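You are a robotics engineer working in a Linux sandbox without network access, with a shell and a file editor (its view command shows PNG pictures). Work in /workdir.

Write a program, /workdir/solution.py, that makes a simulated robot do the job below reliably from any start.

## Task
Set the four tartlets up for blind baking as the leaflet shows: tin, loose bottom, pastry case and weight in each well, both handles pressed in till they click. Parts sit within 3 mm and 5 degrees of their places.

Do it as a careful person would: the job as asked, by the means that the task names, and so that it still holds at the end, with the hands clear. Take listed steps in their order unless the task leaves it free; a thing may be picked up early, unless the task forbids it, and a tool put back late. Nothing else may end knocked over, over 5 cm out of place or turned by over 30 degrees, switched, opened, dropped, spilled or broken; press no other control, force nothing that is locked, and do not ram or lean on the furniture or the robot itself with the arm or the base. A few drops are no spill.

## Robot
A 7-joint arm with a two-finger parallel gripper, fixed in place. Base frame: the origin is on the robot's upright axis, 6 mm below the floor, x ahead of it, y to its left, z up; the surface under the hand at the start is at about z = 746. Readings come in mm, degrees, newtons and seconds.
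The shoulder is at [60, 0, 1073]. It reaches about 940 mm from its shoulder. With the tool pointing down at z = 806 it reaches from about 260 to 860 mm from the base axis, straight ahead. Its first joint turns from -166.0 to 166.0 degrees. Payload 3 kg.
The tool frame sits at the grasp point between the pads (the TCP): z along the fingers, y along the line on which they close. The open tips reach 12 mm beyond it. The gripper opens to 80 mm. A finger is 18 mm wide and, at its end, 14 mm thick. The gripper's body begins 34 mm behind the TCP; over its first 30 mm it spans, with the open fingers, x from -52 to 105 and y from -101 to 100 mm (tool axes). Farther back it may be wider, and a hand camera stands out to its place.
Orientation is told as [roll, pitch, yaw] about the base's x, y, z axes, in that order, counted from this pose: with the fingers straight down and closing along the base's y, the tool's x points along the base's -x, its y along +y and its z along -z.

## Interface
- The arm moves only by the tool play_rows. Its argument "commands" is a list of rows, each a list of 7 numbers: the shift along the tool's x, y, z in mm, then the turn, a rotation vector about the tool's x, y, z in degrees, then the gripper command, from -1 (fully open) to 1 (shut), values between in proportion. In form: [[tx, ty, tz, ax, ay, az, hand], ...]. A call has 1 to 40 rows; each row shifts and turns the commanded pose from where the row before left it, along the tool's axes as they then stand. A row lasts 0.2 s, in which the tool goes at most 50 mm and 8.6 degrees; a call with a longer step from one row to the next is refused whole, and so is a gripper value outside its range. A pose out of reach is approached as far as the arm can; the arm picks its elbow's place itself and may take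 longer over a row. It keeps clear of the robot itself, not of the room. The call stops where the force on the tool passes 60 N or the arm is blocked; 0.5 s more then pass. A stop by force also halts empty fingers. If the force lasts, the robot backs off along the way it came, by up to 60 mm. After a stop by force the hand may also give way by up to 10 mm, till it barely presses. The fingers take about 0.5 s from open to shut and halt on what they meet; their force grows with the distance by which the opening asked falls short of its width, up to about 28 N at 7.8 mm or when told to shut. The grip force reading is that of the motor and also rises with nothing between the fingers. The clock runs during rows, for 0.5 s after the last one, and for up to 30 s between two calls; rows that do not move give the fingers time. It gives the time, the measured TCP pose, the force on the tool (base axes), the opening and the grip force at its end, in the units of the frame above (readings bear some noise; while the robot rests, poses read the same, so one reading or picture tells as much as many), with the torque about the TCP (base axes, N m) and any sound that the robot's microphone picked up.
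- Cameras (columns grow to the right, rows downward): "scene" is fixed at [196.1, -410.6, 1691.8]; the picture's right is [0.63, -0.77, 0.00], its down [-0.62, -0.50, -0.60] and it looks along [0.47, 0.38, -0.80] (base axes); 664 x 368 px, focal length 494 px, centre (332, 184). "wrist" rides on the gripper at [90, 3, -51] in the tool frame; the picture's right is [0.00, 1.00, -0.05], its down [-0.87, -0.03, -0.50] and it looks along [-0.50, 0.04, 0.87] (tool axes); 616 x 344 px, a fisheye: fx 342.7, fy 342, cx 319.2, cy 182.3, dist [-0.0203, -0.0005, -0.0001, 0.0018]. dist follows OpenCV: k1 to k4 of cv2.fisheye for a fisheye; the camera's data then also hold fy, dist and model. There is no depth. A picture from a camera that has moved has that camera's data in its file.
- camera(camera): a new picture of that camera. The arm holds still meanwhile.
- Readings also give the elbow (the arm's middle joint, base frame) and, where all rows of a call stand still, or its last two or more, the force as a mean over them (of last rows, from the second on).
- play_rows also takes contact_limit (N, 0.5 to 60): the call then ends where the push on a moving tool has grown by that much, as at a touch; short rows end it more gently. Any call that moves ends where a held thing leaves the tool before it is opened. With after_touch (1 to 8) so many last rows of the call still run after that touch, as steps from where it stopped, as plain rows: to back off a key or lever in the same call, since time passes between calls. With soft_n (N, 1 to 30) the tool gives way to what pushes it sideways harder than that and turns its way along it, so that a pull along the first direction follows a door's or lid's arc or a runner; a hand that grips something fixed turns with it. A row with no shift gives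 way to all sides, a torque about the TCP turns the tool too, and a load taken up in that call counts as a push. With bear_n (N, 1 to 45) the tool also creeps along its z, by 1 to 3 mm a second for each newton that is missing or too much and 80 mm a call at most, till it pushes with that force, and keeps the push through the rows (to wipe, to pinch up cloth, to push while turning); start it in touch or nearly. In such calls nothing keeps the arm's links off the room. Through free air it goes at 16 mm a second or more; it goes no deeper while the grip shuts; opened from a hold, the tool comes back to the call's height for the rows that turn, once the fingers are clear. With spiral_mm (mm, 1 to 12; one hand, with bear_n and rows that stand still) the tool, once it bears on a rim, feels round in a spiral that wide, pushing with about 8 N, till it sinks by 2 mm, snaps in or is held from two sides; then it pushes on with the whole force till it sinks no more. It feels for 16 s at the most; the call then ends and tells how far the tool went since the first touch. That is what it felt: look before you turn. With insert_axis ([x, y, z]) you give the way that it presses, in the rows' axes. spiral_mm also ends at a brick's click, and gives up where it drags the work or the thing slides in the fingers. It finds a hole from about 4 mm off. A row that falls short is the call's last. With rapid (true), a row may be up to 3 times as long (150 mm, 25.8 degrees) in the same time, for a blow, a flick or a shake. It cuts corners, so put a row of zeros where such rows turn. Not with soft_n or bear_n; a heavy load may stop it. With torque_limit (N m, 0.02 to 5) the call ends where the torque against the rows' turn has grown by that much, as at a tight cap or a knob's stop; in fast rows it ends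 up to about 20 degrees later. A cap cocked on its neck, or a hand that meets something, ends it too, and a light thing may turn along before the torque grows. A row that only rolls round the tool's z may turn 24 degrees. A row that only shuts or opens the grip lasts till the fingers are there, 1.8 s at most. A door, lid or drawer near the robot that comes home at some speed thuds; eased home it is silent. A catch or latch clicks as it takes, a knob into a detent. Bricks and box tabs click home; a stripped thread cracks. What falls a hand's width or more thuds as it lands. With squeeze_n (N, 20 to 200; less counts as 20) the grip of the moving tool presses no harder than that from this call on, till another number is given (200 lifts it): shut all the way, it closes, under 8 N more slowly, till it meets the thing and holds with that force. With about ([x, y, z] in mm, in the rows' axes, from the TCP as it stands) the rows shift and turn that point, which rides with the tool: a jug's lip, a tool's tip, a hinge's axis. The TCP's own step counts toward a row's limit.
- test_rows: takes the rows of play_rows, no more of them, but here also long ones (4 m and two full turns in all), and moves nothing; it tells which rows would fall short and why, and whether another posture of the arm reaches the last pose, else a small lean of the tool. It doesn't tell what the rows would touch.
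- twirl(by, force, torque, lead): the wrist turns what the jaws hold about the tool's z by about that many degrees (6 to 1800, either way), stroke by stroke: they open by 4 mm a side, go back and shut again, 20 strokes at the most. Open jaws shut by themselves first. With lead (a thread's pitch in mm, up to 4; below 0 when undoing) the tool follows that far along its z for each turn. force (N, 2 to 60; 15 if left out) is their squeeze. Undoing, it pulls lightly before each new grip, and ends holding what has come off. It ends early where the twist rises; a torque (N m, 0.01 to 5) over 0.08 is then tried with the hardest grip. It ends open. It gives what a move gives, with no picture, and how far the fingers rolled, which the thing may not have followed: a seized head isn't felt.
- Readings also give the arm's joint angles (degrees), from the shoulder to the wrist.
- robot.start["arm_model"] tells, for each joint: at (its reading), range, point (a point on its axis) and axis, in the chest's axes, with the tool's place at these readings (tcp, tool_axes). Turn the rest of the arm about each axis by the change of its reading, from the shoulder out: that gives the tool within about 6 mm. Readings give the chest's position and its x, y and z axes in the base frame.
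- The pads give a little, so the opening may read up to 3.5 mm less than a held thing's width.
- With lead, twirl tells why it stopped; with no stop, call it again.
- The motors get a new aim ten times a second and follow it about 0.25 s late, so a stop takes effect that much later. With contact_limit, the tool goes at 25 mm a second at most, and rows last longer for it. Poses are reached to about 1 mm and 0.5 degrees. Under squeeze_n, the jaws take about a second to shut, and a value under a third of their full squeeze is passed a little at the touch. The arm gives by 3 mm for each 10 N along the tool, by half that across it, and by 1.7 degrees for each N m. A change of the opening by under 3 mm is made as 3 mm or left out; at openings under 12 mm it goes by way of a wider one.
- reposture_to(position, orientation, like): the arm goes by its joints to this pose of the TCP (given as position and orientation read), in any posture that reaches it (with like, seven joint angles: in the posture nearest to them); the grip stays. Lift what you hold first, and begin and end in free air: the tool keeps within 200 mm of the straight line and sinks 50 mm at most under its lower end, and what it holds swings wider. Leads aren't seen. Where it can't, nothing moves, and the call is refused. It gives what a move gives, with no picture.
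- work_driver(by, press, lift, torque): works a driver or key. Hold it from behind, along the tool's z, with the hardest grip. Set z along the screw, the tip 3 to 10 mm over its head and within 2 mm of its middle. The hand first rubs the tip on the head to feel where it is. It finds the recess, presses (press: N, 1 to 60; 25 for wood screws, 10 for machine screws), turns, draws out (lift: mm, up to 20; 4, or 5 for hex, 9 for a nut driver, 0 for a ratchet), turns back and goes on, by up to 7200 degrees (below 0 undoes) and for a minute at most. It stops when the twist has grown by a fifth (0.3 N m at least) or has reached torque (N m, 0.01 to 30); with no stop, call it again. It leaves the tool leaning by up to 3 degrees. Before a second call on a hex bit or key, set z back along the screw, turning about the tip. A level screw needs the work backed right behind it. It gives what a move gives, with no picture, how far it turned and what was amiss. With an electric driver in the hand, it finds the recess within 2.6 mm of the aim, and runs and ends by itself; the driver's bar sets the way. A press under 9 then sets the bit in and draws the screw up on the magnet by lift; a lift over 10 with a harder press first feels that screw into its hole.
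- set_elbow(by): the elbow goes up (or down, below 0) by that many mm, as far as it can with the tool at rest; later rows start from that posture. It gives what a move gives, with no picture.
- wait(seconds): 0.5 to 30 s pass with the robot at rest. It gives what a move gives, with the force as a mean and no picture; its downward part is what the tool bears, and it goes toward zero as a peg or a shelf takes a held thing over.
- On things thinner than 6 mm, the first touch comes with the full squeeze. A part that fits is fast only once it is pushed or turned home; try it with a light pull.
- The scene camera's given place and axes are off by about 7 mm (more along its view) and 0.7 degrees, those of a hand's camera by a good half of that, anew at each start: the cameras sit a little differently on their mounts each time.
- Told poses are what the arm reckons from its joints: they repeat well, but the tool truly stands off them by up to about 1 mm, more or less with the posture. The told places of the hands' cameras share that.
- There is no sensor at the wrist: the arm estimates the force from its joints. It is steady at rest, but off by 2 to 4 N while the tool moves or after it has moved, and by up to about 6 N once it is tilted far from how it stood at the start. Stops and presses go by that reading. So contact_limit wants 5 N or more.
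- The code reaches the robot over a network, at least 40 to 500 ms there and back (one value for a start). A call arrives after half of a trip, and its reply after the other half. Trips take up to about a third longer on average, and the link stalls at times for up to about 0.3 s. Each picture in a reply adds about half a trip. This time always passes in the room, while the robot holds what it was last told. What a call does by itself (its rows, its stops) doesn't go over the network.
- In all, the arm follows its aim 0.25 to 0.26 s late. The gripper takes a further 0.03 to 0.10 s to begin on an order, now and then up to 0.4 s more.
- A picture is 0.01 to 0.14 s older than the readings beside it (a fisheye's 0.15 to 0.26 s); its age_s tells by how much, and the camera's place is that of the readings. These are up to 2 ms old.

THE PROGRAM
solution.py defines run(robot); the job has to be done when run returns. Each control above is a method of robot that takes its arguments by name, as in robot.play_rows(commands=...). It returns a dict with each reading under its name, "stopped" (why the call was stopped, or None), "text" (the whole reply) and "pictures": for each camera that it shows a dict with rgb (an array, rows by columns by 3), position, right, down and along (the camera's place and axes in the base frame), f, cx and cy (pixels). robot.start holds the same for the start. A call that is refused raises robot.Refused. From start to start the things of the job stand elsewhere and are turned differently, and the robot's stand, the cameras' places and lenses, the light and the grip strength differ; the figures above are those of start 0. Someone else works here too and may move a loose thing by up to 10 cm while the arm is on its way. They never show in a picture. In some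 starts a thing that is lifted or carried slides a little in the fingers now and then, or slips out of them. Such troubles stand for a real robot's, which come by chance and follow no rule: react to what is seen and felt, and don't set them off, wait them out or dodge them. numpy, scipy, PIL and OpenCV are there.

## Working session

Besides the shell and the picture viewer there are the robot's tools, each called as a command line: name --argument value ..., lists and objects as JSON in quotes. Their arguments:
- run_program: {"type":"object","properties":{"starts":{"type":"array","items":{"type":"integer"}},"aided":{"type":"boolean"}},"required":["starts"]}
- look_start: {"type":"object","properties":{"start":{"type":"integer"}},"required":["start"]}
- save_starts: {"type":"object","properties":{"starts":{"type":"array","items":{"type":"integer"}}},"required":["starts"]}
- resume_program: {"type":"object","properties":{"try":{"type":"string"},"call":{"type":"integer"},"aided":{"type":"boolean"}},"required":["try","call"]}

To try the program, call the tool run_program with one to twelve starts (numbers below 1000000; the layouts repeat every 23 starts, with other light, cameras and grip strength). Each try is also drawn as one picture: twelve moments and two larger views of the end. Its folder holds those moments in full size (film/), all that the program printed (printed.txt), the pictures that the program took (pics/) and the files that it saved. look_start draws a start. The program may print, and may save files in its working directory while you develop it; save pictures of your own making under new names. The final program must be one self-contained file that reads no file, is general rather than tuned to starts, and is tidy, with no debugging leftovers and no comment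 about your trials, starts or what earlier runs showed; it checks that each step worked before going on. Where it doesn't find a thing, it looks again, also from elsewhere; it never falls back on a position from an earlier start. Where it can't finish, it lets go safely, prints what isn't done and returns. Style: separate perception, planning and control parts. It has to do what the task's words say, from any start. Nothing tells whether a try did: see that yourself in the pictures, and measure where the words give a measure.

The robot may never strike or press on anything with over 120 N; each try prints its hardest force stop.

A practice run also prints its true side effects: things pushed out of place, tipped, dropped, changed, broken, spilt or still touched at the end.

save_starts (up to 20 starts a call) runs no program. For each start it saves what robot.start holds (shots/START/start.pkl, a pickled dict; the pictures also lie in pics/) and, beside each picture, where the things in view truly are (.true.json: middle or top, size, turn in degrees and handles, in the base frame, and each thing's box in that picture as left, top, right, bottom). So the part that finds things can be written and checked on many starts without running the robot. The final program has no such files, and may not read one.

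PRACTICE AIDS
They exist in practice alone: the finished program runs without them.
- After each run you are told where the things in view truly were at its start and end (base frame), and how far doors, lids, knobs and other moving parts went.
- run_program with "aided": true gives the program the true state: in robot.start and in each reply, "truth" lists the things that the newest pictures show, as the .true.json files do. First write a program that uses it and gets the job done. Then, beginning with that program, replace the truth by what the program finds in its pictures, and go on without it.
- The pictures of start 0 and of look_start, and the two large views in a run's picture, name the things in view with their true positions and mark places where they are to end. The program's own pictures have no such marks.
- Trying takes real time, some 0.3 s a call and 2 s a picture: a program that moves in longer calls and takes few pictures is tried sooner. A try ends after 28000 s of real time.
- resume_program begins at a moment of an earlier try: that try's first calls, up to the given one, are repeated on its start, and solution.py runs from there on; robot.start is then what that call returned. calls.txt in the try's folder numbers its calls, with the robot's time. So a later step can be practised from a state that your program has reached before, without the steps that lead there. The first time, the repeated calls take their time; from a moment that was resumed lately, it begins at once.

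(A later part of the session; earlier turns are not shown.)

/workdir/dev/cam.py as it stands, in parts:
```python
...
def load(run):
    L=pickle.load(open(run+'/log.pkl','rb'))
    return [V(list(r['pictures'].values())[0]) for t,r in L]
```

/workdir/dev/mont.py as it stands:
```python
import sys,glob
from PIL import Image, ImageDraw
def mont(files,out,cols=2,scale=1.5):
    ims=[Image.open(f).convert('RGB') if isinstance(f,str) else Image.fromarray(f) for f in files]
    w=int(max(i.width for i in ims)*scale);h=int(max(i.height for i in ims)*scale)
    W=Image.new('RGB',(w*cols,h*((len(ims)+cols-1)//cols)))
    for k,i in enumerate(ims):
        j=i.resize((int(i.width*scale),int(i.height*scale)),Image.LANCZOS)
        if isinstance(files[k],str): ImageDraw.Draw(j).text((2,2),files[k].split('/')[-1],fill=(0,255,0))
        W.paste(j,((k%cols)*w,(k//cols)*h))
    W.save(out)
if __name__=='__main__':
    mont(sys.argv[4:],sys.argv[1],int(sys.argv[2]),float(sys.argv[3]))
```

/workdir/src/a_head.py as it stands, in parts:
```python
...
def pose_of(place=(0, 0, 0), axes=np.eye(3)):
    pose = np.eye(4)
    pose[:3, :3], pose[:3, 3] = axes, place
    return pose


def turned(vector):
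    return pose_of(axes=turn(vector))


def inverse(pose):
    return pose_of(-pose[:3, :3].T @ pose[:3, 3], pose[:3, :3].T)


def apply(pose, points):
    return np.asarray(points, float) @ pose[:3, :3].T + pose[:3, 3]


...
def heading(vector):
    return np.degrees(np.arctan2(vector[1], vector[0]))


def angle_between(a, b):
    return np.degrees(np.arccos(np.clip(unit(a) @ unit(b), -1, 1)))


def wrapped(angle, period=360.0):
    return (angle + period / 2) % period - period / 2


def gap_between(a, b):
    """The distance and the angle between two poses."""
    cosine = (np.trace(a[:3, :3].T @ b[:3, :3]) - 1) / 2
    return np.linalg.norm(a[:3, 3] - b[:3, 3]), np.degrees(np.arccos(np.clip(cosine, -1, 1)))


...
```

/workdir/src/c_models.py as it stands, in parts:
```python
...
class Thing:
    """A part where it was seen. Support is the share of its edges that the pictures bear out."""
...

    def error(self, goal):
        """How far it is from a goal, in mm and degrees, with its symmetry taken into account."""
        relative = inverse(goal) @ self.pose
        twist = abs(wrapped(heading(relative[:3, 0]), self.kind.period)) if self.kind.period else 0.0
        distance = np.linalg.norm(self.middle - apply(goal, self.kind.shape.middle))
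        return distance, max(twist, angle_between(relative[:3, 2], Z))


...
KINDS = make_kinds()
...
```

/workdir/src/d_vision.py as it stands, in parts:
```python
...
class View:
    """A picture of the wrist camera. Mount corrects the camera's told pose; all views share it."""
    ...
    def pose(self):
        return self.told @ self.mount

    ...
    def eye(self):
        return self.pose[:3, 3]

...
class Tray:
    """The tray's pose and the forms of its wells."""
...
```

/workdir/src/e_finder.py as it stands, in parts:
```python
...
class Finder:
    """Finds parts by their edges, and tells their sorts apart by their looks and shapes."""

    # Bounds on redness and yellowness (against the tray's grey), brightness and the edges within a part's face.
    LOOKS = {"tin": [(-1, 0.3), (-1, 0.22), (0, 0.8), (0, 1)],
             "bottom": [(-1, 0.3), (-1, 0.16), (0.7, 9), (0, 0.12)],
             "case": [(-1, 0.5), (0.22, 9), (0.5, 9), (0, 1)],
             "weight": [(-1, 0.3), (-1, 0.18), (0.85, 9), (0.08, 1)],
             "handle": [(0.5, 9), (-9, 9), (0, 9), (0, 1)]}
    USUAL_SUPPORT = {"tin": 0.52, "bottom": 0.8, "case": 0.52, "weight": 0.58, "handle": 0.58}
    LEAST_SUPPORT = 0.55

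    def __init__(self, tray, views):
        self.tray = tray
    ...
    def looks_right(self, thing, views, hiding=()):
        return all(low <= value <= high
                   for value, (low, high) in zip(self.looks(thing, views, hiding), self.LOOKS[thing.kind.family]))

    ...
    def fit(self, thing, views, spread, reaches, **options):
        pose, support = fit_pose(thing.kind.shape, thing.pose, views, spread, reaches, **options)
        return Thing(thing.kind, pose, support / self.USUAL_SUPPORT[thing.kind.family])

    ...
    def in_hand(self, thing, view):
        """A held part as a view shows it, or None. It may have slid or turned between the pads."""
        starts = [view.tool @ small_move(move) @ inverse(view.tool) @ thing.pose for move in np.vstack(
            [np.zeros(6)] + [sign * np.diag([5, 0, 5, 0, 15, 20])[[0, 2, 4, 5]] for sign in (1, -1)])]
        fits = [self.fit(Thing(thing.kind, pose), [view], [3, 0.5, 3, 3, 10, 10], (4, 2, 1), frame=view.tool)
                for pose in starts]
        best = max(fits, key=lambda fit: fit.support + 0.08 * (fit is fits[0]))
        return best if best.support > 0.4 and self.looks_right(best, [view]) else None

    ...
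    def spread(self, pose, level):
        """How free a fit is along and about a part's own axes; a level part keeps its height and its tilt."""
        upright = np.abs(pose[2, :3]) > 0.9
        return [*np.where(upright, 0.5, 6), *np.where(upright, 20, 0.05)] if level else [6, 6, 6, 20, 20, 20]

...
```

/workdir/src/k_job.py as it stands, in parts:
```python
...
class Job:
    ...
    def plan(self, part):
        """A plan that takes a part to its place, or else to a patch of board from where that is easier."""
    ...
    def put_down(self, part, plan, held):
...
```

```bash
cd /workdir; cat src/j_control.py src/k_job.py
```

```text
# ======================================================================================================
# Control
# ======================================================================================================

class Setback(Exception):
    """A step didn't work out."""


class Arm:
    """Moves the robot. Every move is counted from the measured pose, so errors don't add up."""

    TOUCH = 7.0

    def __init__(self, robot):
        self.robot, self.reply, self.mount = robot, robot.start, np.eye(4)
        self.opening = self.width
        self.told_camera = inverse(self.pose) @ self.view(robot.start).told

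    @property
    def pose(self):
        axes = Rotation.from_euler("xyz", self.reply["orientation"], degrees=True).as_matrix()
        return pose_of(self.reply["position"], axes @ FINGERS_DOWN)

    @property
    def width(self):
        return self.reply["grip_width"]

    @property
    def camera(self):
        return self.told_camera @ self.mount

    def view(self, reply):
        return View(reply["pictures"]["wrist"], self.pose, self.width, self.mount)

    def look(self):
        return self.view(self.robot.camera(camera="wrist"))

    def follow(self, poses, **options):
        """Goes through poses, one a row; tells whether it got to the end."""
        hand = float(np.clip(1 - self.opening / 40, -1, 1))
        steps = [inverse(a) @ b for a, b in itertools.pairwise([self.pose, *poses])]
        rows = [[*step[:3, 3].tolist(), *turn_vector(step[:3, :3]).tolist(), hand] for step in steps]
        for first in range(0, len(rows), 40):
            self.reply = self.robot.play_rows(commands=rows[first:first + 40], **options)
            if self.reply["stopped"]:
                return False
        return True

    def move(self, target, **options):
        return self.follow(poses_between(self.pose, target, 40, 8), **options)

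    def feel(self, target):
        """Moves slowly and stops at a touch; tells whether it got there."""
        return self.move(target, contact_limit=self.TOUCH)

    def settle(self, target, within=0.7):
        """Moves to a near pose and corrects what is left over."""
        for _ in range(3):
            distance, angle = gap_between(self.pose, target)
            if distance > within or angle > within / 2:
                self.feel(target)
        if max(gap_between(self.pose, target)) > 3:
            raise Setback("the hand fell short of a pose")

    def set_opening(self, opening):
        self.opening = opening
        self.follow([self.pose])

    def press(self, most):
        """Presses down harder and harder until something clicks or the force is reached; tells whether it clicked."""
        for _ in range(30):
            self.move(shifted(self.pose, -2 * Z))
            if any(sound in self.reply["text"].partition("heard")[2] for sound in ("snap", "click")):
                return True
            if self.reply["stopped"] or self.reply["wrist_force"][2] > most:
                break
        return False


# ======================================================================================================
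# The job
# ======================================================================================================

class Slot(NamedTuple):
    kind: Kind
    pose: np.ndarray

    def takes(self, part):
        distance, angle = part.error(self.pose)
        return part.kind is self.kind and distance < 2.5 and angle < 4.5


class Bench:
    """Knows where everything is, and sends the camera round to keep that knowledge fresh."""

    ROUGH_TABLE_HEIGHT, SURVEY_HEIGHT = 746.0, 1215.0
    WHOLE_AREA = (-330, -520), (220, 520)

    def __init__(self, arm, arm_model):
        self.arm, self.arm_model = arm, arm_model
        self.tray = self.finder = None
        self.parts, self.slots, self.pedestals, self.clutter = [], [], [], np.zeros((0, 3))

    def others(self, part):
        return [other for other in self.parts if other is not part]

    def is_seated(self, part):
        return any(slot.takes(part) for slot in self.slots)

    def open_slots(self):
        return [slot for slot in self.slots if not any(slot.takes(part) for part in self.parts)]

    def missing(self, kind):
        return sum(slot.kind is kind for slot in self.slots) - sum(part.kind is kind for part in self.parts)

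    def planner(self, without=None):
        return Planner(Room(self.arm_model, self.tray, self.clutter, self.pedestals, self.others(without)))

    def travel(self, target, held=None):
        """Goes to a pose by a clear way. Held is the part in the fingers."""
        load = []
        if held:
            cloud = apply(inverse(self.arm.pose), held.cloud)
            load.append((cloud.min(0), cloud.max(0)))
        path = self.planner(held).room.path(self.arm.pose, target, max(self.arm.opening, self.arm.width), load)
        if path is None:
            raise Setback("no clear way")
        if not self.arm.follow(path):
            raise Setback(self.arm.reply["stopped"])

    def look_at(self, target, offset, twists=(0, -45, 45, -90, 90)):
        """A list with a new view of a point from about an offset, or an empty one if there is no room for it."""
        tool = self.planner().viewpoint(self.arm.camera, target, offset, self.arm.pose, self.arm.width, twists)
        if tool is None:
            return []
        self.travel(tool)
        return [self.arm.look()]

    def look_round(self, target, height=200):
        offsets = height * np.array([(-0.1, -0.45, 1), (-0.5, 0, 1), (-0.1, 0.45, 1)])
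        return [view for offset in offsets for view in self.look_at(target, offset)]

    def look_from_above(self, frame, sights):
        """Views from high over everything; a sight is the camera's place and its target's, as x and y of a frame."""
        views = []
        for eye, target in sights:
            eye, target = apply(frame, [*eye, 0]), apply(frame, [*target, 0])
            eye[2], target[2] = self.SURVEY_HEIGHT, self.ROUGH_TABLE_HEIGHT
            while self.arm_model.posture(tool := aimed(self.arm.camera, eye, target))[1] > 1 and eye[0] > 300:
                eye[:2] *= 0.97
            self.arm.move(shifted(self.arm.pose, max(0, tool[2, 3] - self.arm.pose[2, 3]) * Z))
            self.arm.move(tool)
            views.append(self.arm.look())
        return views

    def find_tray(self):
        side = np.copysign(1, self.arm.pose[1, 3])
        views = self.look_from_above(np.eye(4), [((300, y), (340, y)) for y in side * np.linspace(480, -480, 6)])
        for eye, target in ((520, 680), (450, 560), (560, 800)):
            side = -side
            row = self.look_from_above(np.eye(4), [((eye, y), (target, y)) for y in side * np.linspace(400, -400, 5)])
            tray = Tray.find(row, self.ROUGH_TABLE_HEIGHT - TABLE_TOP)
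            if tray.support > 0.3:
                return tray, views + row
        raise Setback("the tray wasn't found")

    def survey(self):
        """Finds the tray, calibrates the camera on it, and finds the parts and whatever else stands about."""
        tray, views = self.find_tray()
        side = np.copysign(1, self.arm.pose[1, 3])
        views += self.look_from_above(tray.pose, np.array([
            [(-40, 400), (60, 480)], [(-110, 300), (-300, 300)], [(-110, 0), (-300, 0)],
            [(-110, -300), (-300, -300)], [(-40, -400), (60, -480)]]) * [1, side])
        self.tray, self.clutter = tray, find_clutter(tray, views, [])
        for twist, offset in ((0, (10, 0, 240)), (-75, (-30, 110, 210)), (-75, (-55, 190, 170)),
                              (0, (-115, 0, 180)), (90, (0, -200, 165)), (90, (0, -40, 235))):
            views += self.look_at(tray.pose[:3, 3], offset, (twist, 0.7 * twist))
        tray.calibrate(Finder.best_views(views, tray.pose[:3, 3], 9))
        for view in views:
            view.free = view.clear_of_fingers()
        self.finder = Finder(tray, views)
        places = [*zip(tray.forms, WELLS), *(("", (0, y)) for y in HANDLE_SIDES)]
        self.slots = [Slot(kind, tray.pose @ pose_of([*place, kind.seat]))
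                      for kind in KINDS for form, place in places if form == kind.form]
        views += self.scan_board(270)
        self.add_found(views, *self.WHOLE_AREA)
        self.clutter = find_clutter(tray, views, self.parts)
        self.pedestals = [apply(inverse(tray.pose), part.middle)[:2] for part in self.parts if part.kind.family == "bottom"]

    def scan_board(self, height):
        targets = [(-130, 290), (60, 320), (50, 190), (-150, 0), (50, -190), (60, -320), (-130, -290)]
        return [view for target in targets
                for view in self.look_at(apply(self.tray.pose, [*target, 0]), (-50, 0, height), (0, -30, 30))]

    def add_found(self, views, low, high):
        """Looks for the missing parts in a rectangle of the tray's frame; tells whether all are known then."""
        for any_way in (False, True):
            kinds = [kind for kind in KINDS if self.missing(kind) > 0]
            known = [part for part in self.parts if any(part.kind.family == kind.family for kind in kinds)]
            for part in self.finder.find(views, kinds, low, high, known, any_way) if kinds and views else ():
                if self.missing(part.kind) > 0:
                    self.parts.append(part)
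        return not any(self.missing(kind) > 0 for kind in KINDS)

    def search(self, around):
        """Looks for the missing parts, first near a point and then all over the board."""
        place = apply(inverse(self.tray.pose), around)[:2]
        views = self.look_round(apply(self.tray.pose, [*place, 0]), 260)
        if not self.add_found(views, place - 150, place + 150):
            self.add_found(views + self.scan_board(330), *self.WHOLE_AREA)

    def lose(self, part):
        self.parts.remove(part)
        self.search(part.middle)

    def confirm(self, part, views):
        """Updates a part's pose from new views; tells whether it was still there."""
        seen = self.finder.refit(part, views, self.others(part)) if views else None
        if seen:
            part.pose, part.support = seen.pose, seen.support
        return bool(seen)

    def examine(self, part):
        """Looks at a part from several sides, and for it if it has gone."""
        if not self.confirm(part, self.look_round(part.middle, 170)):
            self.lose(part)


class Job:
    """Works through the leaflet's steps."""

    STEPS = ["tin", "bottom", "case", "weight", "handle"]
    MOST_MOVES = 60

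    def __init__(self, robot):
        self.arm = Arm(robot)
        self.bench = Bench(self.arm, ArmModel(robot.start))
        self.clicked, self.failures = set(), collections.Counter()

    def run(self):
        self.bench.survey()
        for _ in range(self.MOST_MOVES):
            if not self.undone():
                break
            try:
                self.advance()
            except Setback as setback:
                print(f"Trying again: {setback}")

    def undone(self):
        unpressed = [part for part in self.bench.parts if part.kind.family == "handle" and part not in self.clicked]
        return ([f"{slot.kind.name} not in place" for slot in self.bench.open_slots()]
                + ["handle not clicked in" for part in unpressed if self.bench.is_seated(part)])

    def advance(self):
        """Does the next thing that the leaflet asks for. Square parts go first: their grip needs more room."""
        bench = self.bench
        for part in bench.parts:
            if part.kind.family == "handle" and part not in self.clicked and bench.is_seated(part):
                return self.press_in(part)
        family = min((slot.kind.family for slot in bench.open_slots()), key=self.STEPS.index)
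        loose = [part for part in bench.parts if part.kind.family == family and not bench.is_seated(part)]
        if not loose:
            return bench.search(bench.tray.pose[:3, 3])
        part = min(loose, key=lambda part: (self.failures[part], part.kind.form != "square",
                                            np.linalg.norm(part.middle - bench.tray.pose[:3, 3])))
        self.failures[part] += 1
        self.transfer(part)
        self.failures[part] -= 1

    def plan(self, part):
        """A plan that takes a part to its place, or else to a patch of board from where that is easier."""
        planner, start = self.bench.planner(part), self.arm.pose
        goals = [(slot.pose @ symmetry, np.linalg.norm(slot.pose[:3, 3] - part.middle) / 100)
                 for slot in self.bench.open_slots() if slot.kind is part.kind for symmetry in part.kind.turns(15)]
        direct = planner.plan(part, goals, True, start)
        if direct and direct.cost < 15:
            return direct
        stops = planner.parking_goals(part.kind)
        if part.kind.family == "handle":
            onward = [planner.plan(Thing(part.kind, goal), goals, True, start) for goal, _ in stops[::2]]
            stops = [(goal, cost + onward[k // 2].cost) for k, (goal, cost) in enumerate(stops) if onward[k // 2]]
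        parking = planner.plan(part, stops, False, start)
        if not direct and not parking:
            raise Setback(f"no room to take the {part.kind.name}")
        return parking if parking and (not direct or parking.cost + 10 < direct.cost) else direct

    def transfer(self, part):
        plan = self.approach(part)
        held = self.take(part, plan)
        try:
            self.carry(part, plan, held)
        except Setback:
            part.pose = self.arm.pose @ held
            if self.holds(plan):
                self.set_aside(part, plan, held)
            else:
                self.bench.lose(part)
            raise

    def approach(self, part):
        """Brings the open hand over a part and checks that the part is where the plan takes it to be."""
        arm, bench = self.arm, self.bench
        plan = self.plan(part)
        arm.opening, views, planned = plan.opening, [], part.pose
        if part.pose[2, 2] < 0.998:
            twist = lean_and_twist(inverse(bench.tray.pose) @ plan.pick)[1]
            views = bench.look_at(part.middle, (0, 0, 190), (twist, twist - 40, twist + 40))
        bench.travel(Planner.above(plan.pick, Planner.HOVER))
        if not bench.confirm(part, views + [arm.look()]):
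            bench.examine(part)
            raise Setback(f"the {part.kind.name} isn't where it was")
        if max(gap_between(planned, part.pose)) > 5:
            raise Setback(f"the {part.kind.name} lies differently")
        return plan._replace(pick=part.pose @ inverse(planned) @ plan.pick)

    def holds(self, plan):
        return self.arm.reply["grasp_force"] > 0.5 and self.arm.width > max(3.0, plan.width - 14)

    def take(self, part, plan):
        """Grips a part and gives its pose in the tool's frame. Pastry is only pinched lightly."""
        arm = self.arm
        arm.settle(Planner.above(plan.pick, 25))
        arm.feel(plan.pick)
        arrived = gap_between(arm.pose, plan.pick)[0] < 3
        if arrived:
            arm.set_opening(plan.width - 3.5 if part.kind.family == "case" else max(0.0, plan.width - 20))
        if not arrived or not self.holds(plan):
            arm.set_opening(plan.opening)
            arm.move(Planner.above(plan.pick, Planner.HOVER))
            self.bench.examine(part)
            raise Setback(f"the {part.kind.name} wasn't gripped")
        held = inverse(arm.pose) @ part.pose
        return shifted(held, ((inverse(plan.pick) @ part.pose)[1, 3] - held[1, 3]) * Y)

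    def carry(self, part, plan, held):
        """Brings a gripped part over its goal, sees how it sits in the fingers, and puts it down."""
        arm, bench = self.arm, self.bench
        arm.follow(poses_between(arm.pose, Planner.above(arm.pose, 30), 15, 8))
        part.pose = arm.pose @ held
        if self.holds(plan):
            bench.travel(Planner.above(plan.place, 35), part)
        part.pose = arm.pose @ held
        seen = bench.finder.in_hand(part, arm.look()) if self.holds(plan) else None
        if not seen:
            raise Setback(f"the {part.kind.name} slipped")
        held = inverse(arm.pose) @ seen.pose
        self.put_down(part, plan, held)

    def put_down(self, part, plan, held):
        arm, bench = self.arm, self.bench
        planner = bench.planner(part)
        place = planner.release_pose(part.kind, plan.goal, inverse(held), plan.width)
        arm.settle(shifted(place, 16 * Z), 0.4 if part.kind.family == "handle" else 0.7)
        arm.feel(place)
        arm.set_opening(release_opening(plan.width))
        if place[2, 2] > -0.6:
            arm.move(arm.pose @ pose_of(-30 * Z))
        arm.move(Planner.above(arm.pose, Planner.HOVER))
        part.pose = plan.goal
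        if not (bench.confirm(part, [arm.look()]) and bench.is_seated(part)):
            bench.examine(part)

    def set_aside(self, part, plan, held):
        pass

    def press_in(self, handle):
        """Presses on the middle of a handle's bar with the shut fingers."""
        arm, planner = self.arm, self.bench.planner(handle)
        top = apply(handle.pose, [0, 0, handle.kind.shape.cloud[:, 2].max() + 12])
        tool = min((pose_of(top, self.bench.tray.pose[:3, :3] @ turn(twist * Z) @ FINGERS_DOWN) for twist in (0, 90, -90)),
                   key=lambda pose: planner.stance_cost(pose, 0))
        arm.opening = 0.0
        self.bench.travel(shifted(tool, 35 * Z))
        arm.settle(shifted(tool, 8 * Z))
        arm.feel(shifted(tool, -4 * Z))
        clicked = arm.press(50)
        arm.move(shifted(arm.pose, 70 * Z))
        if not clicked:
            self.bench.examine(handle)
            raise Setback("the handle didn't click")
        self.clicked.add(handle)

    def withdraw(self):
        if self.bench.tray:
            self.bench.travel(self.bench.tray.pose @ pose_of([-110, 0, 260], FINGERS_DOWN))


def run(robot):
    job = Job(robot)
    try:
        job.run()
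        job.withdraw()
    except (Setback, robot.Refused) as reason:
        print(f"Stopped: {reason}")
    print("Not done: " + "; ".join(job.undone()) if job.undone() else "Done.")
```

```bash
cd /workdir; cat dev/shim.py dev/ds.py dev/mk.sh dev/t11.py; cat runs/008_start1/printed.txt | tail -30
```

```text
# ---------------- DEV SHIM ----------------
import pickle, time, contextlib, traceback, sys
np.set_printoptions(precision=1, suppress=True, linewidth=200)
_S = dict(job=None, pics=[], truth=[], states=[])
def _loc(p):
    j = _S['job']; return (inverse(j.bench.tray.pose) @ p) if j and j.bench.tray else p
def _tool(p):
    p = _loc(p); l, t = lean_and_twist(p); return f"{p[:3,3]} lean {np.linalg.norm(l):.0f} tw {t:.0f}"
def _th(t):
    if t is None: return 'None'
    p = _loc(t.pose); return f"<{t.kind.name} {apply(p,t.kind.shape.middle)} tilt {angle_between(p[:3,2],Z):.1f} yaw {heading(p[:3,0]):.1f} s{t.support:.2f}>"
def _tr(t):
    if t is None: return ''
    c = [x for x in _S['truth'] if t.kind.family == ('bottom' if 'bottom' in x['name'] else x['name'].split()[-1])]
    if not c: return ''
    x = min(c, key=lambda x: np.linalg.norm(t.middle - x['centre']))
    return f"ERR {t.middle - x['centre']} tilt {x['tilt']} dyaw {wrapped(heading(t.pose[:3,0]) - x['yaw'], t.kind.period or .01):.0f}"
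def _wrap(cls, name, after=None, before=None):
    f = getattr(cls, name)
    def g(self, *a, **k):
        if before: before(self, *a, **k)
        r = f(self, *a, **k)
        if after: after(self, r, *a, **k)
        return r
    setattr(cls, name, g)
def _state(tag):
    b = _S['job'].bench
    if b.tray: _S['states'].append(dict(tag=tag, npic=len(_S['pics']), tray=(b.tray.pose, b.tray.forms), mount=b.arm.mount.copy(), clutter=b.clutter, ped=b.pedestals, parts=[(p.kind.name, p.pose, p.support) for p in b.parts], pose=b.arm.pose, camera=b.arm.camera))
def _view(self, v, reply):
    v.n = len(_S['pics']); _S['truth'] = reply.get('truth', [])
    p = dict(reply['pictures']['wrist']); p['rgb'] = cv2.imencode('.png', np.asarray(p['rgb']))[1]
    _S['pics'].append((p, v.tool, v.opening, _S['truth'])); print('    pic', v.n)
def _follow(self, r, poses, **k):
    x = self.reply; d = gap_between(self.pose, poses[-1]); h = x['text'].partition('heard')[2].split('\n')[0]
    _S['truth'] = x.get('truth', _S['truth'])
    print(f"    t{x['t']:.0f} n{len(poses)} {_tool(self.pose)} e{d[0]:.1f}/{d[1]:.1f} F{x['wrist_force']} w{x['grip_width']} g{x['grasp_force']}", 'feel' if k else '', ('STOP ' + x['stopped'][:90]) if x['stopped'] else '', 'HEARD' + h if h else '')
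_wrap(Arm, 'view', _view); _wrap(Arm, 'follow', _follow)
_wrap(Job, '__init__', lambda s, r, *a: _S.update(job=s))
def _sv(b, r):
    print('SURVEY', b.tray.pose[:3, 3], b.tray.support, b.arm.mount[:3, 3], len(b.parts), len(b.clutter), 'cpu', time.process_time())
    for p in b.parts: print('  ', _th(p))
    _state('survey')
    if SURVEY_ONLY: raise Setback('survey only')
_wrap(Bench, 'survey', _sv)
_wrap(Job, 'plan', lambda s, r, p, *a: print(f"  plan cost {r.cost:.1f} w{r.width:.1f} o{r.opening:.0f} pick {_tool(r.pick)} place {_tool(r.place)}"), lambda s, p, *a: (print('PART', _th(p)), _state('plan ' + p.kind.name)))
_wrap(Finder, 'refit', lambda s, r, t, v, o: print('  refit', [x.n for x in v], _th(t), '->', _th(r), _tr(r or t), '' if r else s.looks(t, v) * 10))
_wrap(Finder, 'in_hand', lambda s, r, t, v, *a: print('  inhand', v.n, _th(r), ((inverse(v.tool) @ r.pose @ inverse(t.pose) @ v.tool)[:3, 3], turn_vector((inverse(v.tool) @ r.pose @ inverse(t.pose) @ v.tool)[:3, :3])) if r else s.looks(t, [v]) * 10, _tr(r or t)))
_wrap(Finder, 'find', lambda s, r, v, k, *a: print('  FIND', [x.n for x in v][:9], [x.name for x in k][:3], [_th(t) + _tr(t) for t in r] if len(r) < 6 else len(r)))
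_run = run
def run(robot):
    _S['start'] = {k: v for k, v in robot.start.items() if k != 'pictures'}
    with open('out.txt', 'w') as f, contextlib.redirect_stdout(f):
        try: _run(robot)
        except Exception: print('CRASH', traceback.format_exc())
        _state('end')
    pickle.dump({k: _S[k] for k in ('pics', 'states', 'start')}, open('log.pkl', 'wb'))
    L = open('out.txt').read().splitlines()
    print(len(_S['pics']), 'pics cpu %.0f' % time.process_time(), [l[14:70] for l in L if l.startswith('Trying')][:6], [l for l in L if l][-1][:200])
import sys,pickle,glob,time
sys.path.insert(0,'/workdir/dev')
from mont import mont
for f in sorted(glob.glob('/workdir/src/*.py')): exec(compile(open(f).read(),f,'exec'))
np.set_printoptions(precision=2,suppress=True,linewidth=200)
STARTS=[69,72,73,77,80,81,85,87,89,91]
def rpose(r): return pose_of(r['position'],Rotation.from_euler('xyz',r['orientation'],degrees=True).as_matrix()@FINGERS_DOWN)
def loadset(s):
    L=pickle.load(open(f'/workdir/runs/007_start{s}/log.pkl','rb')); mount=np.eye(4); V={}
    for t,r in L[2:]:
        v=View(r['pictures']['wrist'],rpose(r['pose']),r['pose']['grip_width'],mount); v.rgb=np.asarray(r['pictures']['wrist']['rgb']); v.r=r
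        V.setdefault(t,[]).append(v)
    truth={}
    for t,r in L:
        if t!='tray':
            for x in r['truth']: truth[(x['name'],round(x['centre'][0]/10),round(x['centre'][1]/10))]=x
    return V,mount,list(truth.values()),L
def draw(v,items,scale=2,crop=None,col=(0,255,0)):
    im=cv2.resize(v.rgb,None,fx=scale,fy=scale,interpolation=cv2.INTER_CUBIC);U=[]
    fr=cv2.resize(v.free,None,fx=scale,fy=scale,interpolation=cv2.INTER_NEAREST); im[cv2.morphologyEx(fr,cv2.MORPH_GRADIENT,np.ones((2,2)))>0]=(0,128,255)
    for sh,po in items:
        P=sh.edges(po,v.eye)[0]; u=v.project(P); U.append(u)
        for p in u[v.shows(P)]: cv2.circle(im,tuple(np.round((p+.5)*scale-.5).astype(int)),1 if scale>2 else 0,col,-1)
    if crop:
        U=np.vstack(U);c=((U.min(0)+U.max(0))/2*scale)
        im=cv2.getRectSubPix(im,(crop,crop),tuple(np.round(c)+.5))
    return im
def kind_of(name):
    fam='bottom' if 'bottom' in name else 'tin' if 'tin' in name else 'case' if 'case' in name else 'weight' if 'weight' in name else 'handle'
    return [k for k in KINDS if k.family==fam and name.startswith(k.form)][0]
def tpose(x):
    k=kind_of(x['name']); R=turn([0,0,x['yaw']]); c=np.array(x['centre'],float)
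    if not x['tilt']: c[2]=(c[2]+sum(x['foot_top_z']))/3
    return pose_of(c-R@k.shape.middle,R)
#!/bin/bash
# mk.sh final | dev | survey
cd /workdir; cat src/*.py > solution.py
[ "$1" = final ] && exit
cat dev/shim.py >> solution.py
[ "$1" = survey ] && echo "SURVEY_ONLY = True" >> solution.py || echo "SURVEY_ONLY = False" >> solution.py
[ -n "$2" ] && cat $2 >> solution.py
python3 -c "import ast;ast.parse(open('/workdir/solution.py').read())"
from ds import *
TR=pickle.load(open('trays.pkl','rb')); TH=pickle.load(open('things.pkl','rb')); KN={k.name:k for k in KINDS}
def d(p): l,t=lean_and_twist(p); return '(lean %.0f tw %.0f)'%(np.linalg.norm(l),t)
for s in (list(map(int,sys.argv[1:])) or STARTS):
    V,mount,truth,L=loadset(s); pose,forms,m=TR[s]; mount[:]=m; tr=Tray(pose,forms,1); M=ArmModel(L[0][1])
    parts=[Thing(KN[n],p) for n,p in TH[s][:18]]; C=find_clutter(tr,V['A']+V['B']+V['C'],parts); T0=time.time()
    ped=[tuple(apply(inverse(pose),p.middle)[:2]) for p in parts if p.kind.family=='bottom']; cur=pose@pose_of([-50,0,150],FINGERS_DOWN); print('==',s)
    for fam in ('tin','bottom','case','weight','handle'):
        slots=[(f,pose@pose_of([*w,0])) for f,w in zip(forms,WELLS)] if fam!='handle' else [('',pose@pose_of([0,y,8])) for y in HANDLE_SIDES]
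        for p in sorted([p for p in parts if p.kind.family==fam],key=lambda p:p.kind.form,reverse=True):
            t0=time.time(); P=Planner(Room(M,tr,C,ped,[q for q in parts if q is not p])); i=[f for f,g in slots].index(p.kind.form); g=shifted(slots.pop(i)[1],p.kind.seat*Z)
            goals=[(g@t,0) for t in p.kind.turns(15)]; pl=P.plan(p,goals,True,cur); tag=''
            if pl is None or pl.cost>25:
                tag='PARK(%s)'%(pl and round(pl.cost)); pl=P.plan(p,P.parking_goals(p.kind),False,cur)
            if pl is None: print('  NONE',p.kind.name,apply(inverse(pose),p.middle)); p.pose=g; continue
            t1=time.time(); c=apply(inverse(pl.pick),p.cloud); path=P.room.path(P.above(pl.pick,45),P.above(pl.place,45),pl.width,[(c.min(0),c.max(0))])
            if tag or pl.cost>3 or path is None: print('  ',p.kind.name,tag,'cost %.1f'%pl.cost,pl.opening-pl.width,apply(inverse(pose),p.middle).round(),d(pl.pick),d(pl.place),'goal tilt %.0f'%angle_between(pl.goal[:3,2],Z),'z %.1f'%(pl.place[2,3]-pose[2,3]),'path',path and '%.0f'%(max(q[2,3] for q in path)-pose[2,3]),'%.1f %.1fs'%(t1-t0,time.time()-t1))
            p.pose=g; cur=pl.place
    print('  total %.0fs'%(time.time()-T0))
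66 pics cpu 105 ['the square bottom slipped', 'the square bottom slipped', "the square bottom isn't where it was", 'no room to take the square bottom', 'no room to take the square bottom', "the square bottom isn't where it was"] Not done: round case not in place; round case not in place; round weight not in place; round weight not in place; square bottom not in place; square bottom not in place; square case not in place; squa
```

```bash
cd /workdir; ls runs/008_start1/pics | head -5; ls runs/008_start1/pics | wc -l; cat dev/mont.py; cat > dev/lg.py <<'EOF'
from ds import *
KN={k.name:k for k in KINDS}
class Log:
    def __init__(s,run):
        d=glob.glob(f'/workdir/runs/{run}')[0]; s.L=pickle.load(open(d+'/log.pkl','rb')); s.mount=s.L['states'][-1]['mount'].copy() if s.L['states'] else np.eye(4); s.c={}
        s.states=s.L['states']; s.start=s.L['start']; s.n=len(s.L['pics'])
        if s.states: s.tray=Tray(*s.states[-1]['tray'],1)
    def v(s,i):
        if i not in s.c:
            p,tool,op,truth=s.L['pics'][i]; p=dict(p); p['rgb']=cv2.imdecode(p['rgb'],1); v=View(p,tool,op,s.mount); v.rgb=p['rgb']; v.truth=truth; v.n=i; s.c[i]=v
        return s.c[i]
    def parts(s,st): return [Thing(KN[n],p,q) for n,p,q in st['parts']]
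    def at(s,i): return [st for st in s.states if st['npic']<=i][-1]
def save(name,ims,cols):
    ims=list(ims)
    while len(ims)%cols: ims.append(np.zeros_like(ims[0]))
    cv2.imwrite('/workdir/v/'+name+'.png',np.vstack([np.hstack(ims[i:i+cols]) for i in range(0,len(ims),cols)])[...,::-1])
EOF
cd dev; python3 -c "
from lg import *
L=Log('008_start1')
save('a',[L.v(i).rgb for i in (42,43,47,48,52,54)],2)
"
```

```text
000_scene.json
000_scene.png
000_wrist.json
000_wrist.png
003_wrist.json
134
import sys,glob
from PIL import Image, ImageDraw
def mont(files,out,cols=2,scale=1.5):
    ims=[Image.open(f).convert('RGB') if isinstance(f,str) else Image.fromarray(f) for f in files]
    w=int(max(i.width for i in ims)*scale);h=int(max(i.height for i in ims)*scale)
    W=Image.new('RGB',(w*cols,h*((len(ims)+cols-1)//cols)))
    for k,i in enumerate(ims):
        j=i.resize((int(i.width*scale),int(i.height*scale)),Image.LANCZOS)
        if isinstance(files[k],str): ImageDraw.Draw(j).text((2,2),files[k].split('/')[-1],fill=(0,255,0))
        W.paste(j,((k%cols)*w,(k//cols)*h))
    W.save(out)
if __name__=='__main__':
    mont(sys.argv[4:],sys.argv[1],int(sys.argv[2]),float(sys.argv[3]))
```

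View /workdir/v/a.png

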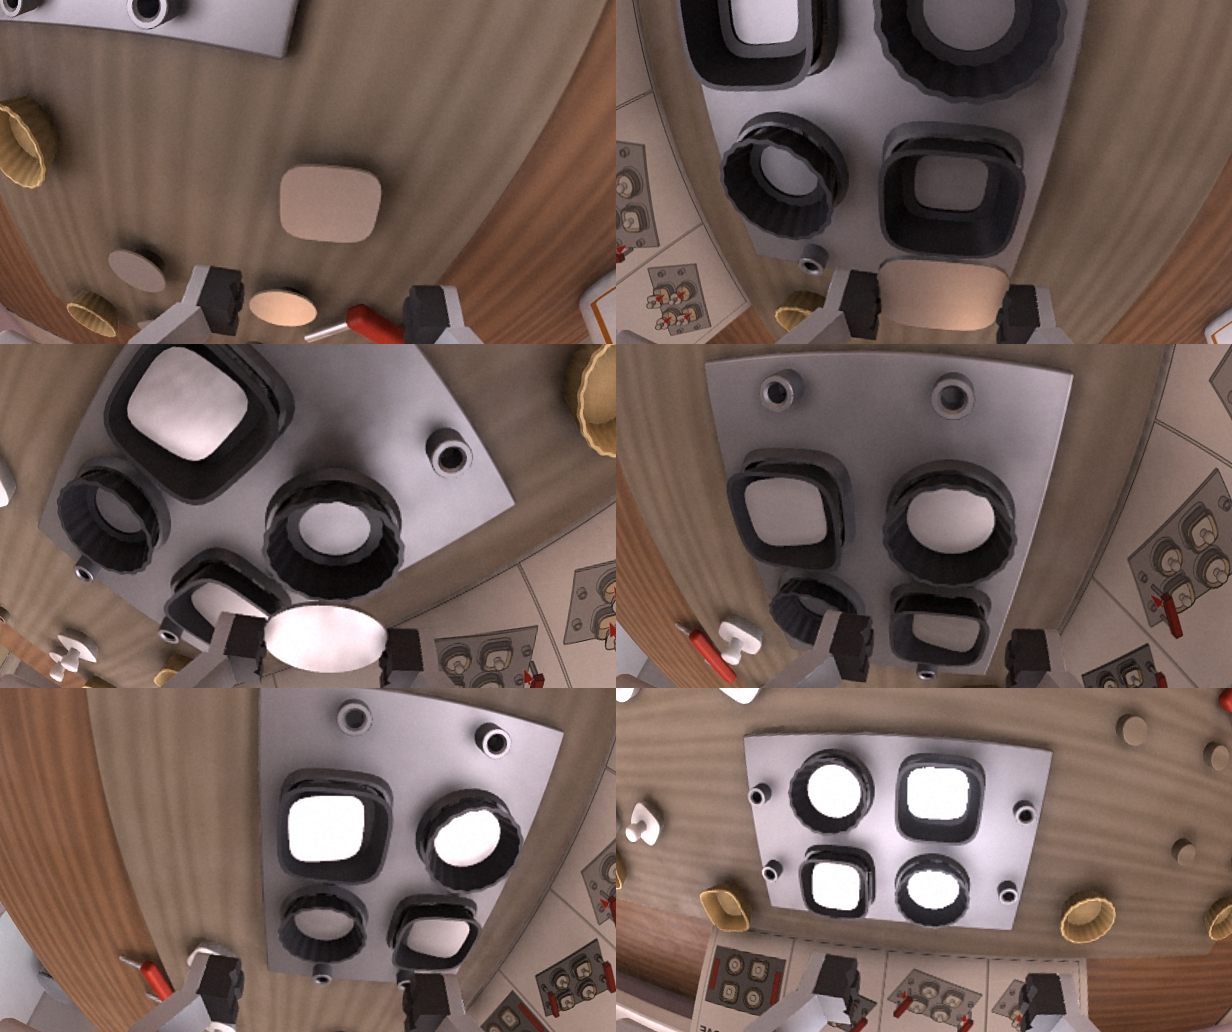

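```bash
cd /workdir/dev; cat > t12.py <<'EOF'
from lg import *
L=Log('008_start1'); tr=L.tray; F=Finder(tr,[L.v(i) for i in range(17,23)])
parts=L.parts(L.states[-1]); tins=[p for p in parts if p.kind.family=='tin']
def s(t):
    p=inverse(tr.pose)@t.pose; return f"{apply(p,t.kind.shape.middle)} tilt {angle_between(p[:3,2],Z):.1f} s{t.support:.2f}"
for name,w,sets in (('square bottom',(-39,39),[[52],[53],[54],[55],[53,54,55],[48]]),('square bottom',(39,-39),[[59],[60],[61],[62],[60,61,62]]),('round bottom',(39,39),[[48],[53,54,55]]),('round bottom',(-39,-39),[[51],[60,61,62]])):
    k=KN[name]; g=tr.pose@pose_of([*w,k.seat])
    for ids in sets:
        V=[L.v(i) for i in ids]; t=Thing(k,g)
        print(name,ids,'fixed',s(F.fit(t,V,[.7,.7,.3,.05,.05,2],(2,1.5),hiding=tins)),'| level',s(F.fit(t,V,F.spread(g,True),(4,2,1.5),hiding=tins)),'| free',s(F.fit(t,V,F.spread(g,False),(7,4,2,1.5),hiding=tins)))
EOF
python3 t12.py
```

```text
square bottom [52] fixed [-38.87  39.2    3.05] tilt 0.0 s0.32 | level [-43.44  36.67   3.08] tilt 0.0 s0.89 | free [-43.5   36.69   3.41] tilt 2.6 s0.93
square bottom [53] fixed [-38.47  38.41   3.05] tilt 0.0 s0.52 | level [-42.72  37.87   3.08] tilt 0.0 s0.79 | free [-42.43  37.5    4.97] tilt 10.3 s1.09
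square bottom [54] fixed [-39.32  38.25   3.06] tilt 0.0 s0.50 | level [-39.82  37.03   3.14] tilt 0.0 s0.63 | free [-41.29  37.29   3.72] tilt 8.6 s0.99
square bottom [55] fixed [-38.74  40.09   3.02] tilt 0.0 s0.39 | level [-42.75  35.76   3.04] tilt 0.0 s0.93 | free [-42.74  36.1    4.84] tilt 8.6 s1.06
square bottom [53, 54, 55] fixed [-38.65  38.37   3.05] tilt 0.0 s0.37 | level [-42.78  36.35   3.38] tilt 0.0 s0.81 | free [-42.61  36.86   7.5 ] tilt 11.6 s1.09
square bottom [48] fixed [-39.13  39.02   3.06] tilt 0.0 s0.19 | level [-39.7   34.79   3.08] tilt 0.0 s0.49 | free [-43.09  36.2    5.99] tilt 7.2 s0.87
square bottom [59] fixed [ 39.02 -38.77   3.06] tilt 0.0 s0.36 | level [ 37.63 -40.36   3.12] tilt 0.0 s0.42 | free [ 44.05 -41.24   6.45] tilt 9.8 s1.10
square bottom [60] fixed [ 38.94 -39.54   3.03] tilt 0.0 s0.50 | level [ 43.45 -39.85   3.06] tilt 0.0 s0.90 | free [ 43.46 -39.94   3.74] tilt 10.0 s1.09
square bottom [61] fixed [ 38.53 -38.64   3.04] tilt 0.0 s0.41 | level [ 37.28 -39.69   3.06] tilt 0.0 s0.43 | free [ 43.99 -40.99   6.34] tilt 9.7 s1.13
square bottom [62] fixed [ 38.98 -38.71   3.04] tilt 0.0 s0.21 | level [ 38.95 -36.87   3.05] tilt 0.0 s0.29 | free [ 43.49 -42.3    3.85] tilt 8.1 s1.08
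square bottom [60, 61, 62] fixed [ 38.5  -39.33   2.96] tilt 0.0 s0.33 | level [ 37.96 -40.26   3.23] tilt 0.0 s0.32 | free [ 43.32 -41.12   7.73] tilt 11.9 s1.11
round bottom [48] fixed [39.33 39.13  3.03] tilt 0.0 s1.11 | level [39.4  39.22  3.05] tilt 0.0 s1.12 | free [39.39 39.37  3.4 ] tilt 0.9 s1.13
round bottom [53, 54, 55] fixed [39.48 39.42  3.19] tilt 0.0 s1.07 | level [39.51 39.46  3.29] tilt 0.0 s1.09 | free [39.36 39.47  3.56] tilt 1.2 s1.11
round bottom [51] fixed [-38.63 -38.6    2.99] tilt 0.0 s1.09 | level [-38.55 -38.34   3.03] tilt 0.0 s1.12 | free [-38.55 -38.4    3.13] tilt 0.8 s1.13
round bottom [60, 61, 62] fixed [-38.61 -38.33   3.2 ] tilt 0.0 s1.06 | level [-38.54 -38.27   3.39] tilt 0.0 s1.09 | free [-38.43 -38.28   4.08] tilt 1.9 s1.13
```

```bash
cd /workdir; python3 - <<'EOF'
import re
def sub(f,a,b):
    s=open(f).read(); assert s.count(a)==1,(f,a,s.count(a)); open(f,'w').write(s.replace(a,b))
sub('src/e_finder.py','return best if best.support > 0.4 and self.looks_right(best, [view]) else None','return best if best.support > 0.5 else None')
sub('src/e_finder.py','"bottom": [(-1, 0.3), (-1, 0.16), (0.7, 9), (0, 0.12)]','"bottom": [(-1, 0.35), (-1, 0.22), (0.7, 9), (0, 0.15)]')
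sub('src/c_models.py','''    def error(self, goal):
        """How far it is from a goal, in mm and degrees, with its symmetry taken into account."""
        relative = inverse(goal) @ self.pose
        twist = abs(wrapped(heading(relative[:3, 0]), self.kind.period)) if self.kind.period else 0.0
        distance = np.linalg.norm(self.middle - apply(goal, self.kind.shape.middle))
        return distance, max(twist, angle_between(relative[:3, 2], Z))
''','''    def nearest_like(self, goal):
        """Of the poses that look the same as a goal, the one that takes the least turning."""
        relative = inverse(goal) @ self.pose
        twist = heading([relative[0, 0] + relative[1, 1], relative[1, 0] - relative[0, 1]])
        return goal @ turned((twist - (wrapped(twist, self.kind.period) if self.kind.period else 0)) * Z)

    def error(self, goal):
        """How far it is from a goal, in mm and degrees."""
        middle = pose_of(self.kind.shape.middle)
        return gap_between(self.pose @ middle, self.nearest_like(goal) @ middle)
''')
sub('src/k_job.py','''        held = inverse(arm.pose) @ seen.pose
        self.put_down(part, plan, held)
''','''        self.put_down(part, plan._replace(goal=seen.nearest_like(plan.goal)), inverse(arm.pose) @ seen.pose)
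''')
sub('src/k_job.py','0.4 if part.kind.family == "handle" else 0.7','0.5 if part.kind.family == "handle" else 1.2')
sub('src/j_control.py','within=0.7','within=1.5')
EOF
cat > dev/sub.py <<'EOF'
def sub(f,a,b):
    import glob
    f=glob.glob('/workdir/src/'+f+'*.py')[0] if len(f)==1 else f
    s=open(f).read(); assert s.count(a)==1,(f,a,s.count(a)); open(f,'w').write(s.replace(a,b))
EOF
dev/mk.sh dev
```

```text
(no output)
```

run_program --starts '[1,94]' --aided true

```text
start 1: the program ran to its end; ended at 775 s after 448 calls; force stops 0; side effects: none; picture: runs/009_start1/film.png
truly, at the start (base frame, mm): round tartlet tin middle [675.0, 267.0, 764.0], turned -105.0 degrees; round tin bottom middle [694.0, 335.0, 767.0], turned 86.0 degrees; round pastry case middle [768.0, 258.0, 765.0], turned -174.0 degrees; round pie weight middle [596.0, -183.0, 773.0], turned -10.0 degrees; square tartlet tin middle [703.0, -114.0, 764.0], turned 167.0 degrees; square tin bottom middle [679.0, 424.0, 767.0], turned 131.0 degrees; square pastry case middle [822.0, -84.0, 765.0], turned 105.0 degrees; square pie weight middle [740.0, -178.0, 773.0], turned -41.0 degrees; square tartlet tin middle [773.0, 340.0, 764.0], turned 38.0 degrees; square tin bottom middle [601.0, 236.0, 767.0], turned 104.0 degrees; square pastry case middle [810.0, -281.0, 765.0], turned -83.0 degrees; square pie weight middle [602.0, -42.0, 773.0], turned 59.0 degrees; round tartlet tin middle [823.0, -202.0, 764.0], turned 43.0 degrees; round tin bottom middle [599.0, 326.0, 767.0], turned 117.0 degrees; round pastry case middle [752.0, 445.0, 765.0], turned 127.0 degrees; round pie weight middle [744.0, -256.0, 773.0], turned -95.0 degrees
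truly, at the end (base frame, mm): round tartlet tin middle [760.0, 119.0, 771.0], turned -105.0 degrees; round pastry case middle [760.0, 118.0, 775.0], turned -174.0 degrees; round pie weight middle [689.0, 34.0, 786.0], turned -10.0 degrees; square tartlet tin middle [766.0, 41.0, 771.0], turned -176.0 degrees; square pastry case middle [767.0, 42.0, 775.0], turned 95.0 degrees; square pie weight middle [683.0, 112.0, 786.0], turned 3.0 degrees; square tartlet tin middle [684.0, 111.0, 771.0], turned 94.0 degrees; square pastry case middle [683.0, 111.0, 775.0], turned -83.0 degrees; square pie weight middle [767.0, 41.0, 786.0], turned 95.0 degrees; round tartlet tin middle [689.0, 35.0, 771.0], turned 40.0 degrees; round pastry case middle [689.0, 35.0, 775.0], turned 171.0 degrees; round pie weight middle [762.0, 118.0, 786.0], turned -95.0 degrees; rack handle middle [718.0, 176.0, 790.0], turned 94.0 degrees; rack handle middle [732.0, -24.0, 790.0], turned -86.0 degrees; tartlet board middle [690.0, 74.0, 755.0], turned -86.0 degrees; tartlet rack middle [725.0, 76.0, 764.0], turned -86.0 degrees
120 pics cpu 57 ['the round case slipped'] Done.

start 94: the program ran to its end; ended at 911 s after 564 calls; force stops 0; side effects: none; picture: runs/009_start94/film.png
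truly, at the start (base frame, mm): round tartlet tin middle [795.0, -264.0, 766.0], turned -55.0 degrees; round tin bottom middle [594.0, 343.0, 770.0], turned 88.0 degrees; round pastry case middle [806.0, 461.0, 767.0], turned 8.0 degrees; round pie weight middle [736.0, -205.0, 775.0], turned 179.0 degrees; square tartlet tin middle [823.0, 363.0, 766.0], turned -51.0 degrees; square tin bottom middle [687.0, 434.0, 770.0], turned 77.0 degrees; square pastry case middle [824.0, -194.0, 767.0], turned 128.0 degrees; square pie weight middle [703.0, -307.0, 775.0], turned 47.0 degrees; square tartlet tin middle [699.0, 264.0, 766.0], turned -3.0 degrees; square tin bottom middle [688.0, 344.0, 770.0], turned -104.0 degrees; square pastry case middle [767.0, -106.0, 767.0], turned -46.0 degrees; square pie weight middle [567.0, -101.0, 775.0], turned 126.0 degrees; round tartlet tin middle [660.0, -76.0, 766.0], turned -141.0 degrees; round tin bottom middle [593.0, 252.0, 770.0], turned -71.0 degrees; round pastry case middle [770.0, 238.0, 767.0], turned 24.0 degrees; round pie weight middle [545.0, -202.0, 775.0], turned 176.0 degrees
truly, at the end (base frame, mm): round tartlet tin middle [739.0, 121.0, 773.0], turned -54.0 degrees; round pastry case middle [663.0, 43.0, 778.0], turned 85.0 degrees; round pie weight middle [662.0, 42.0, 788.0], turned 179.0 degrees; square tartlet tin middle [740.0, 42.0, 773.0], turned -89.0 degrees; square pastry case middle [661.0, 119.0, 778.0], turned 178.0 degrees; square pie weight middle [661.0, 120.0, 788.0], turned 90.0 degrees; square tartlet tin middle [661.0, 120.0, 773.0], turned 0.0 degrees; square pastry case middle [738.0, 42.0, 778.0], turned -89.0 degrees; square pie weight middle [740.0, 42.0, 788.0], turned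 90.0 degrees; round tartlet tin middle [663.0, 43.0, 773.0], turned -140.0 degrees; round pastry case middle [739.0, 121.0, 778.0], turned 26.0 degrees; round pie weight middle [740.0, 120.0, 788.0], turned 175.0 degrees; rack handle middle [562.0, 160.0, 765.0], turned 15.0 degrees; rack handle middle [562.0, 20.0, 765.0], turned 0.0 degrees; tartlet board middle [665.0, 81.0, 757.0], turned -90.0 degrees; tartlet rack middle [700.0, 82.0, 766.0], turned -90.0 degrees
183 pics cpu 92 ["the round case isn't where it was", 'the handle lies differently', 'the handle lies differently', 'the handle lies differently', 'the handle lies differently', 'the handle lies differently'] Not done: handle not in place; handle not in place
```

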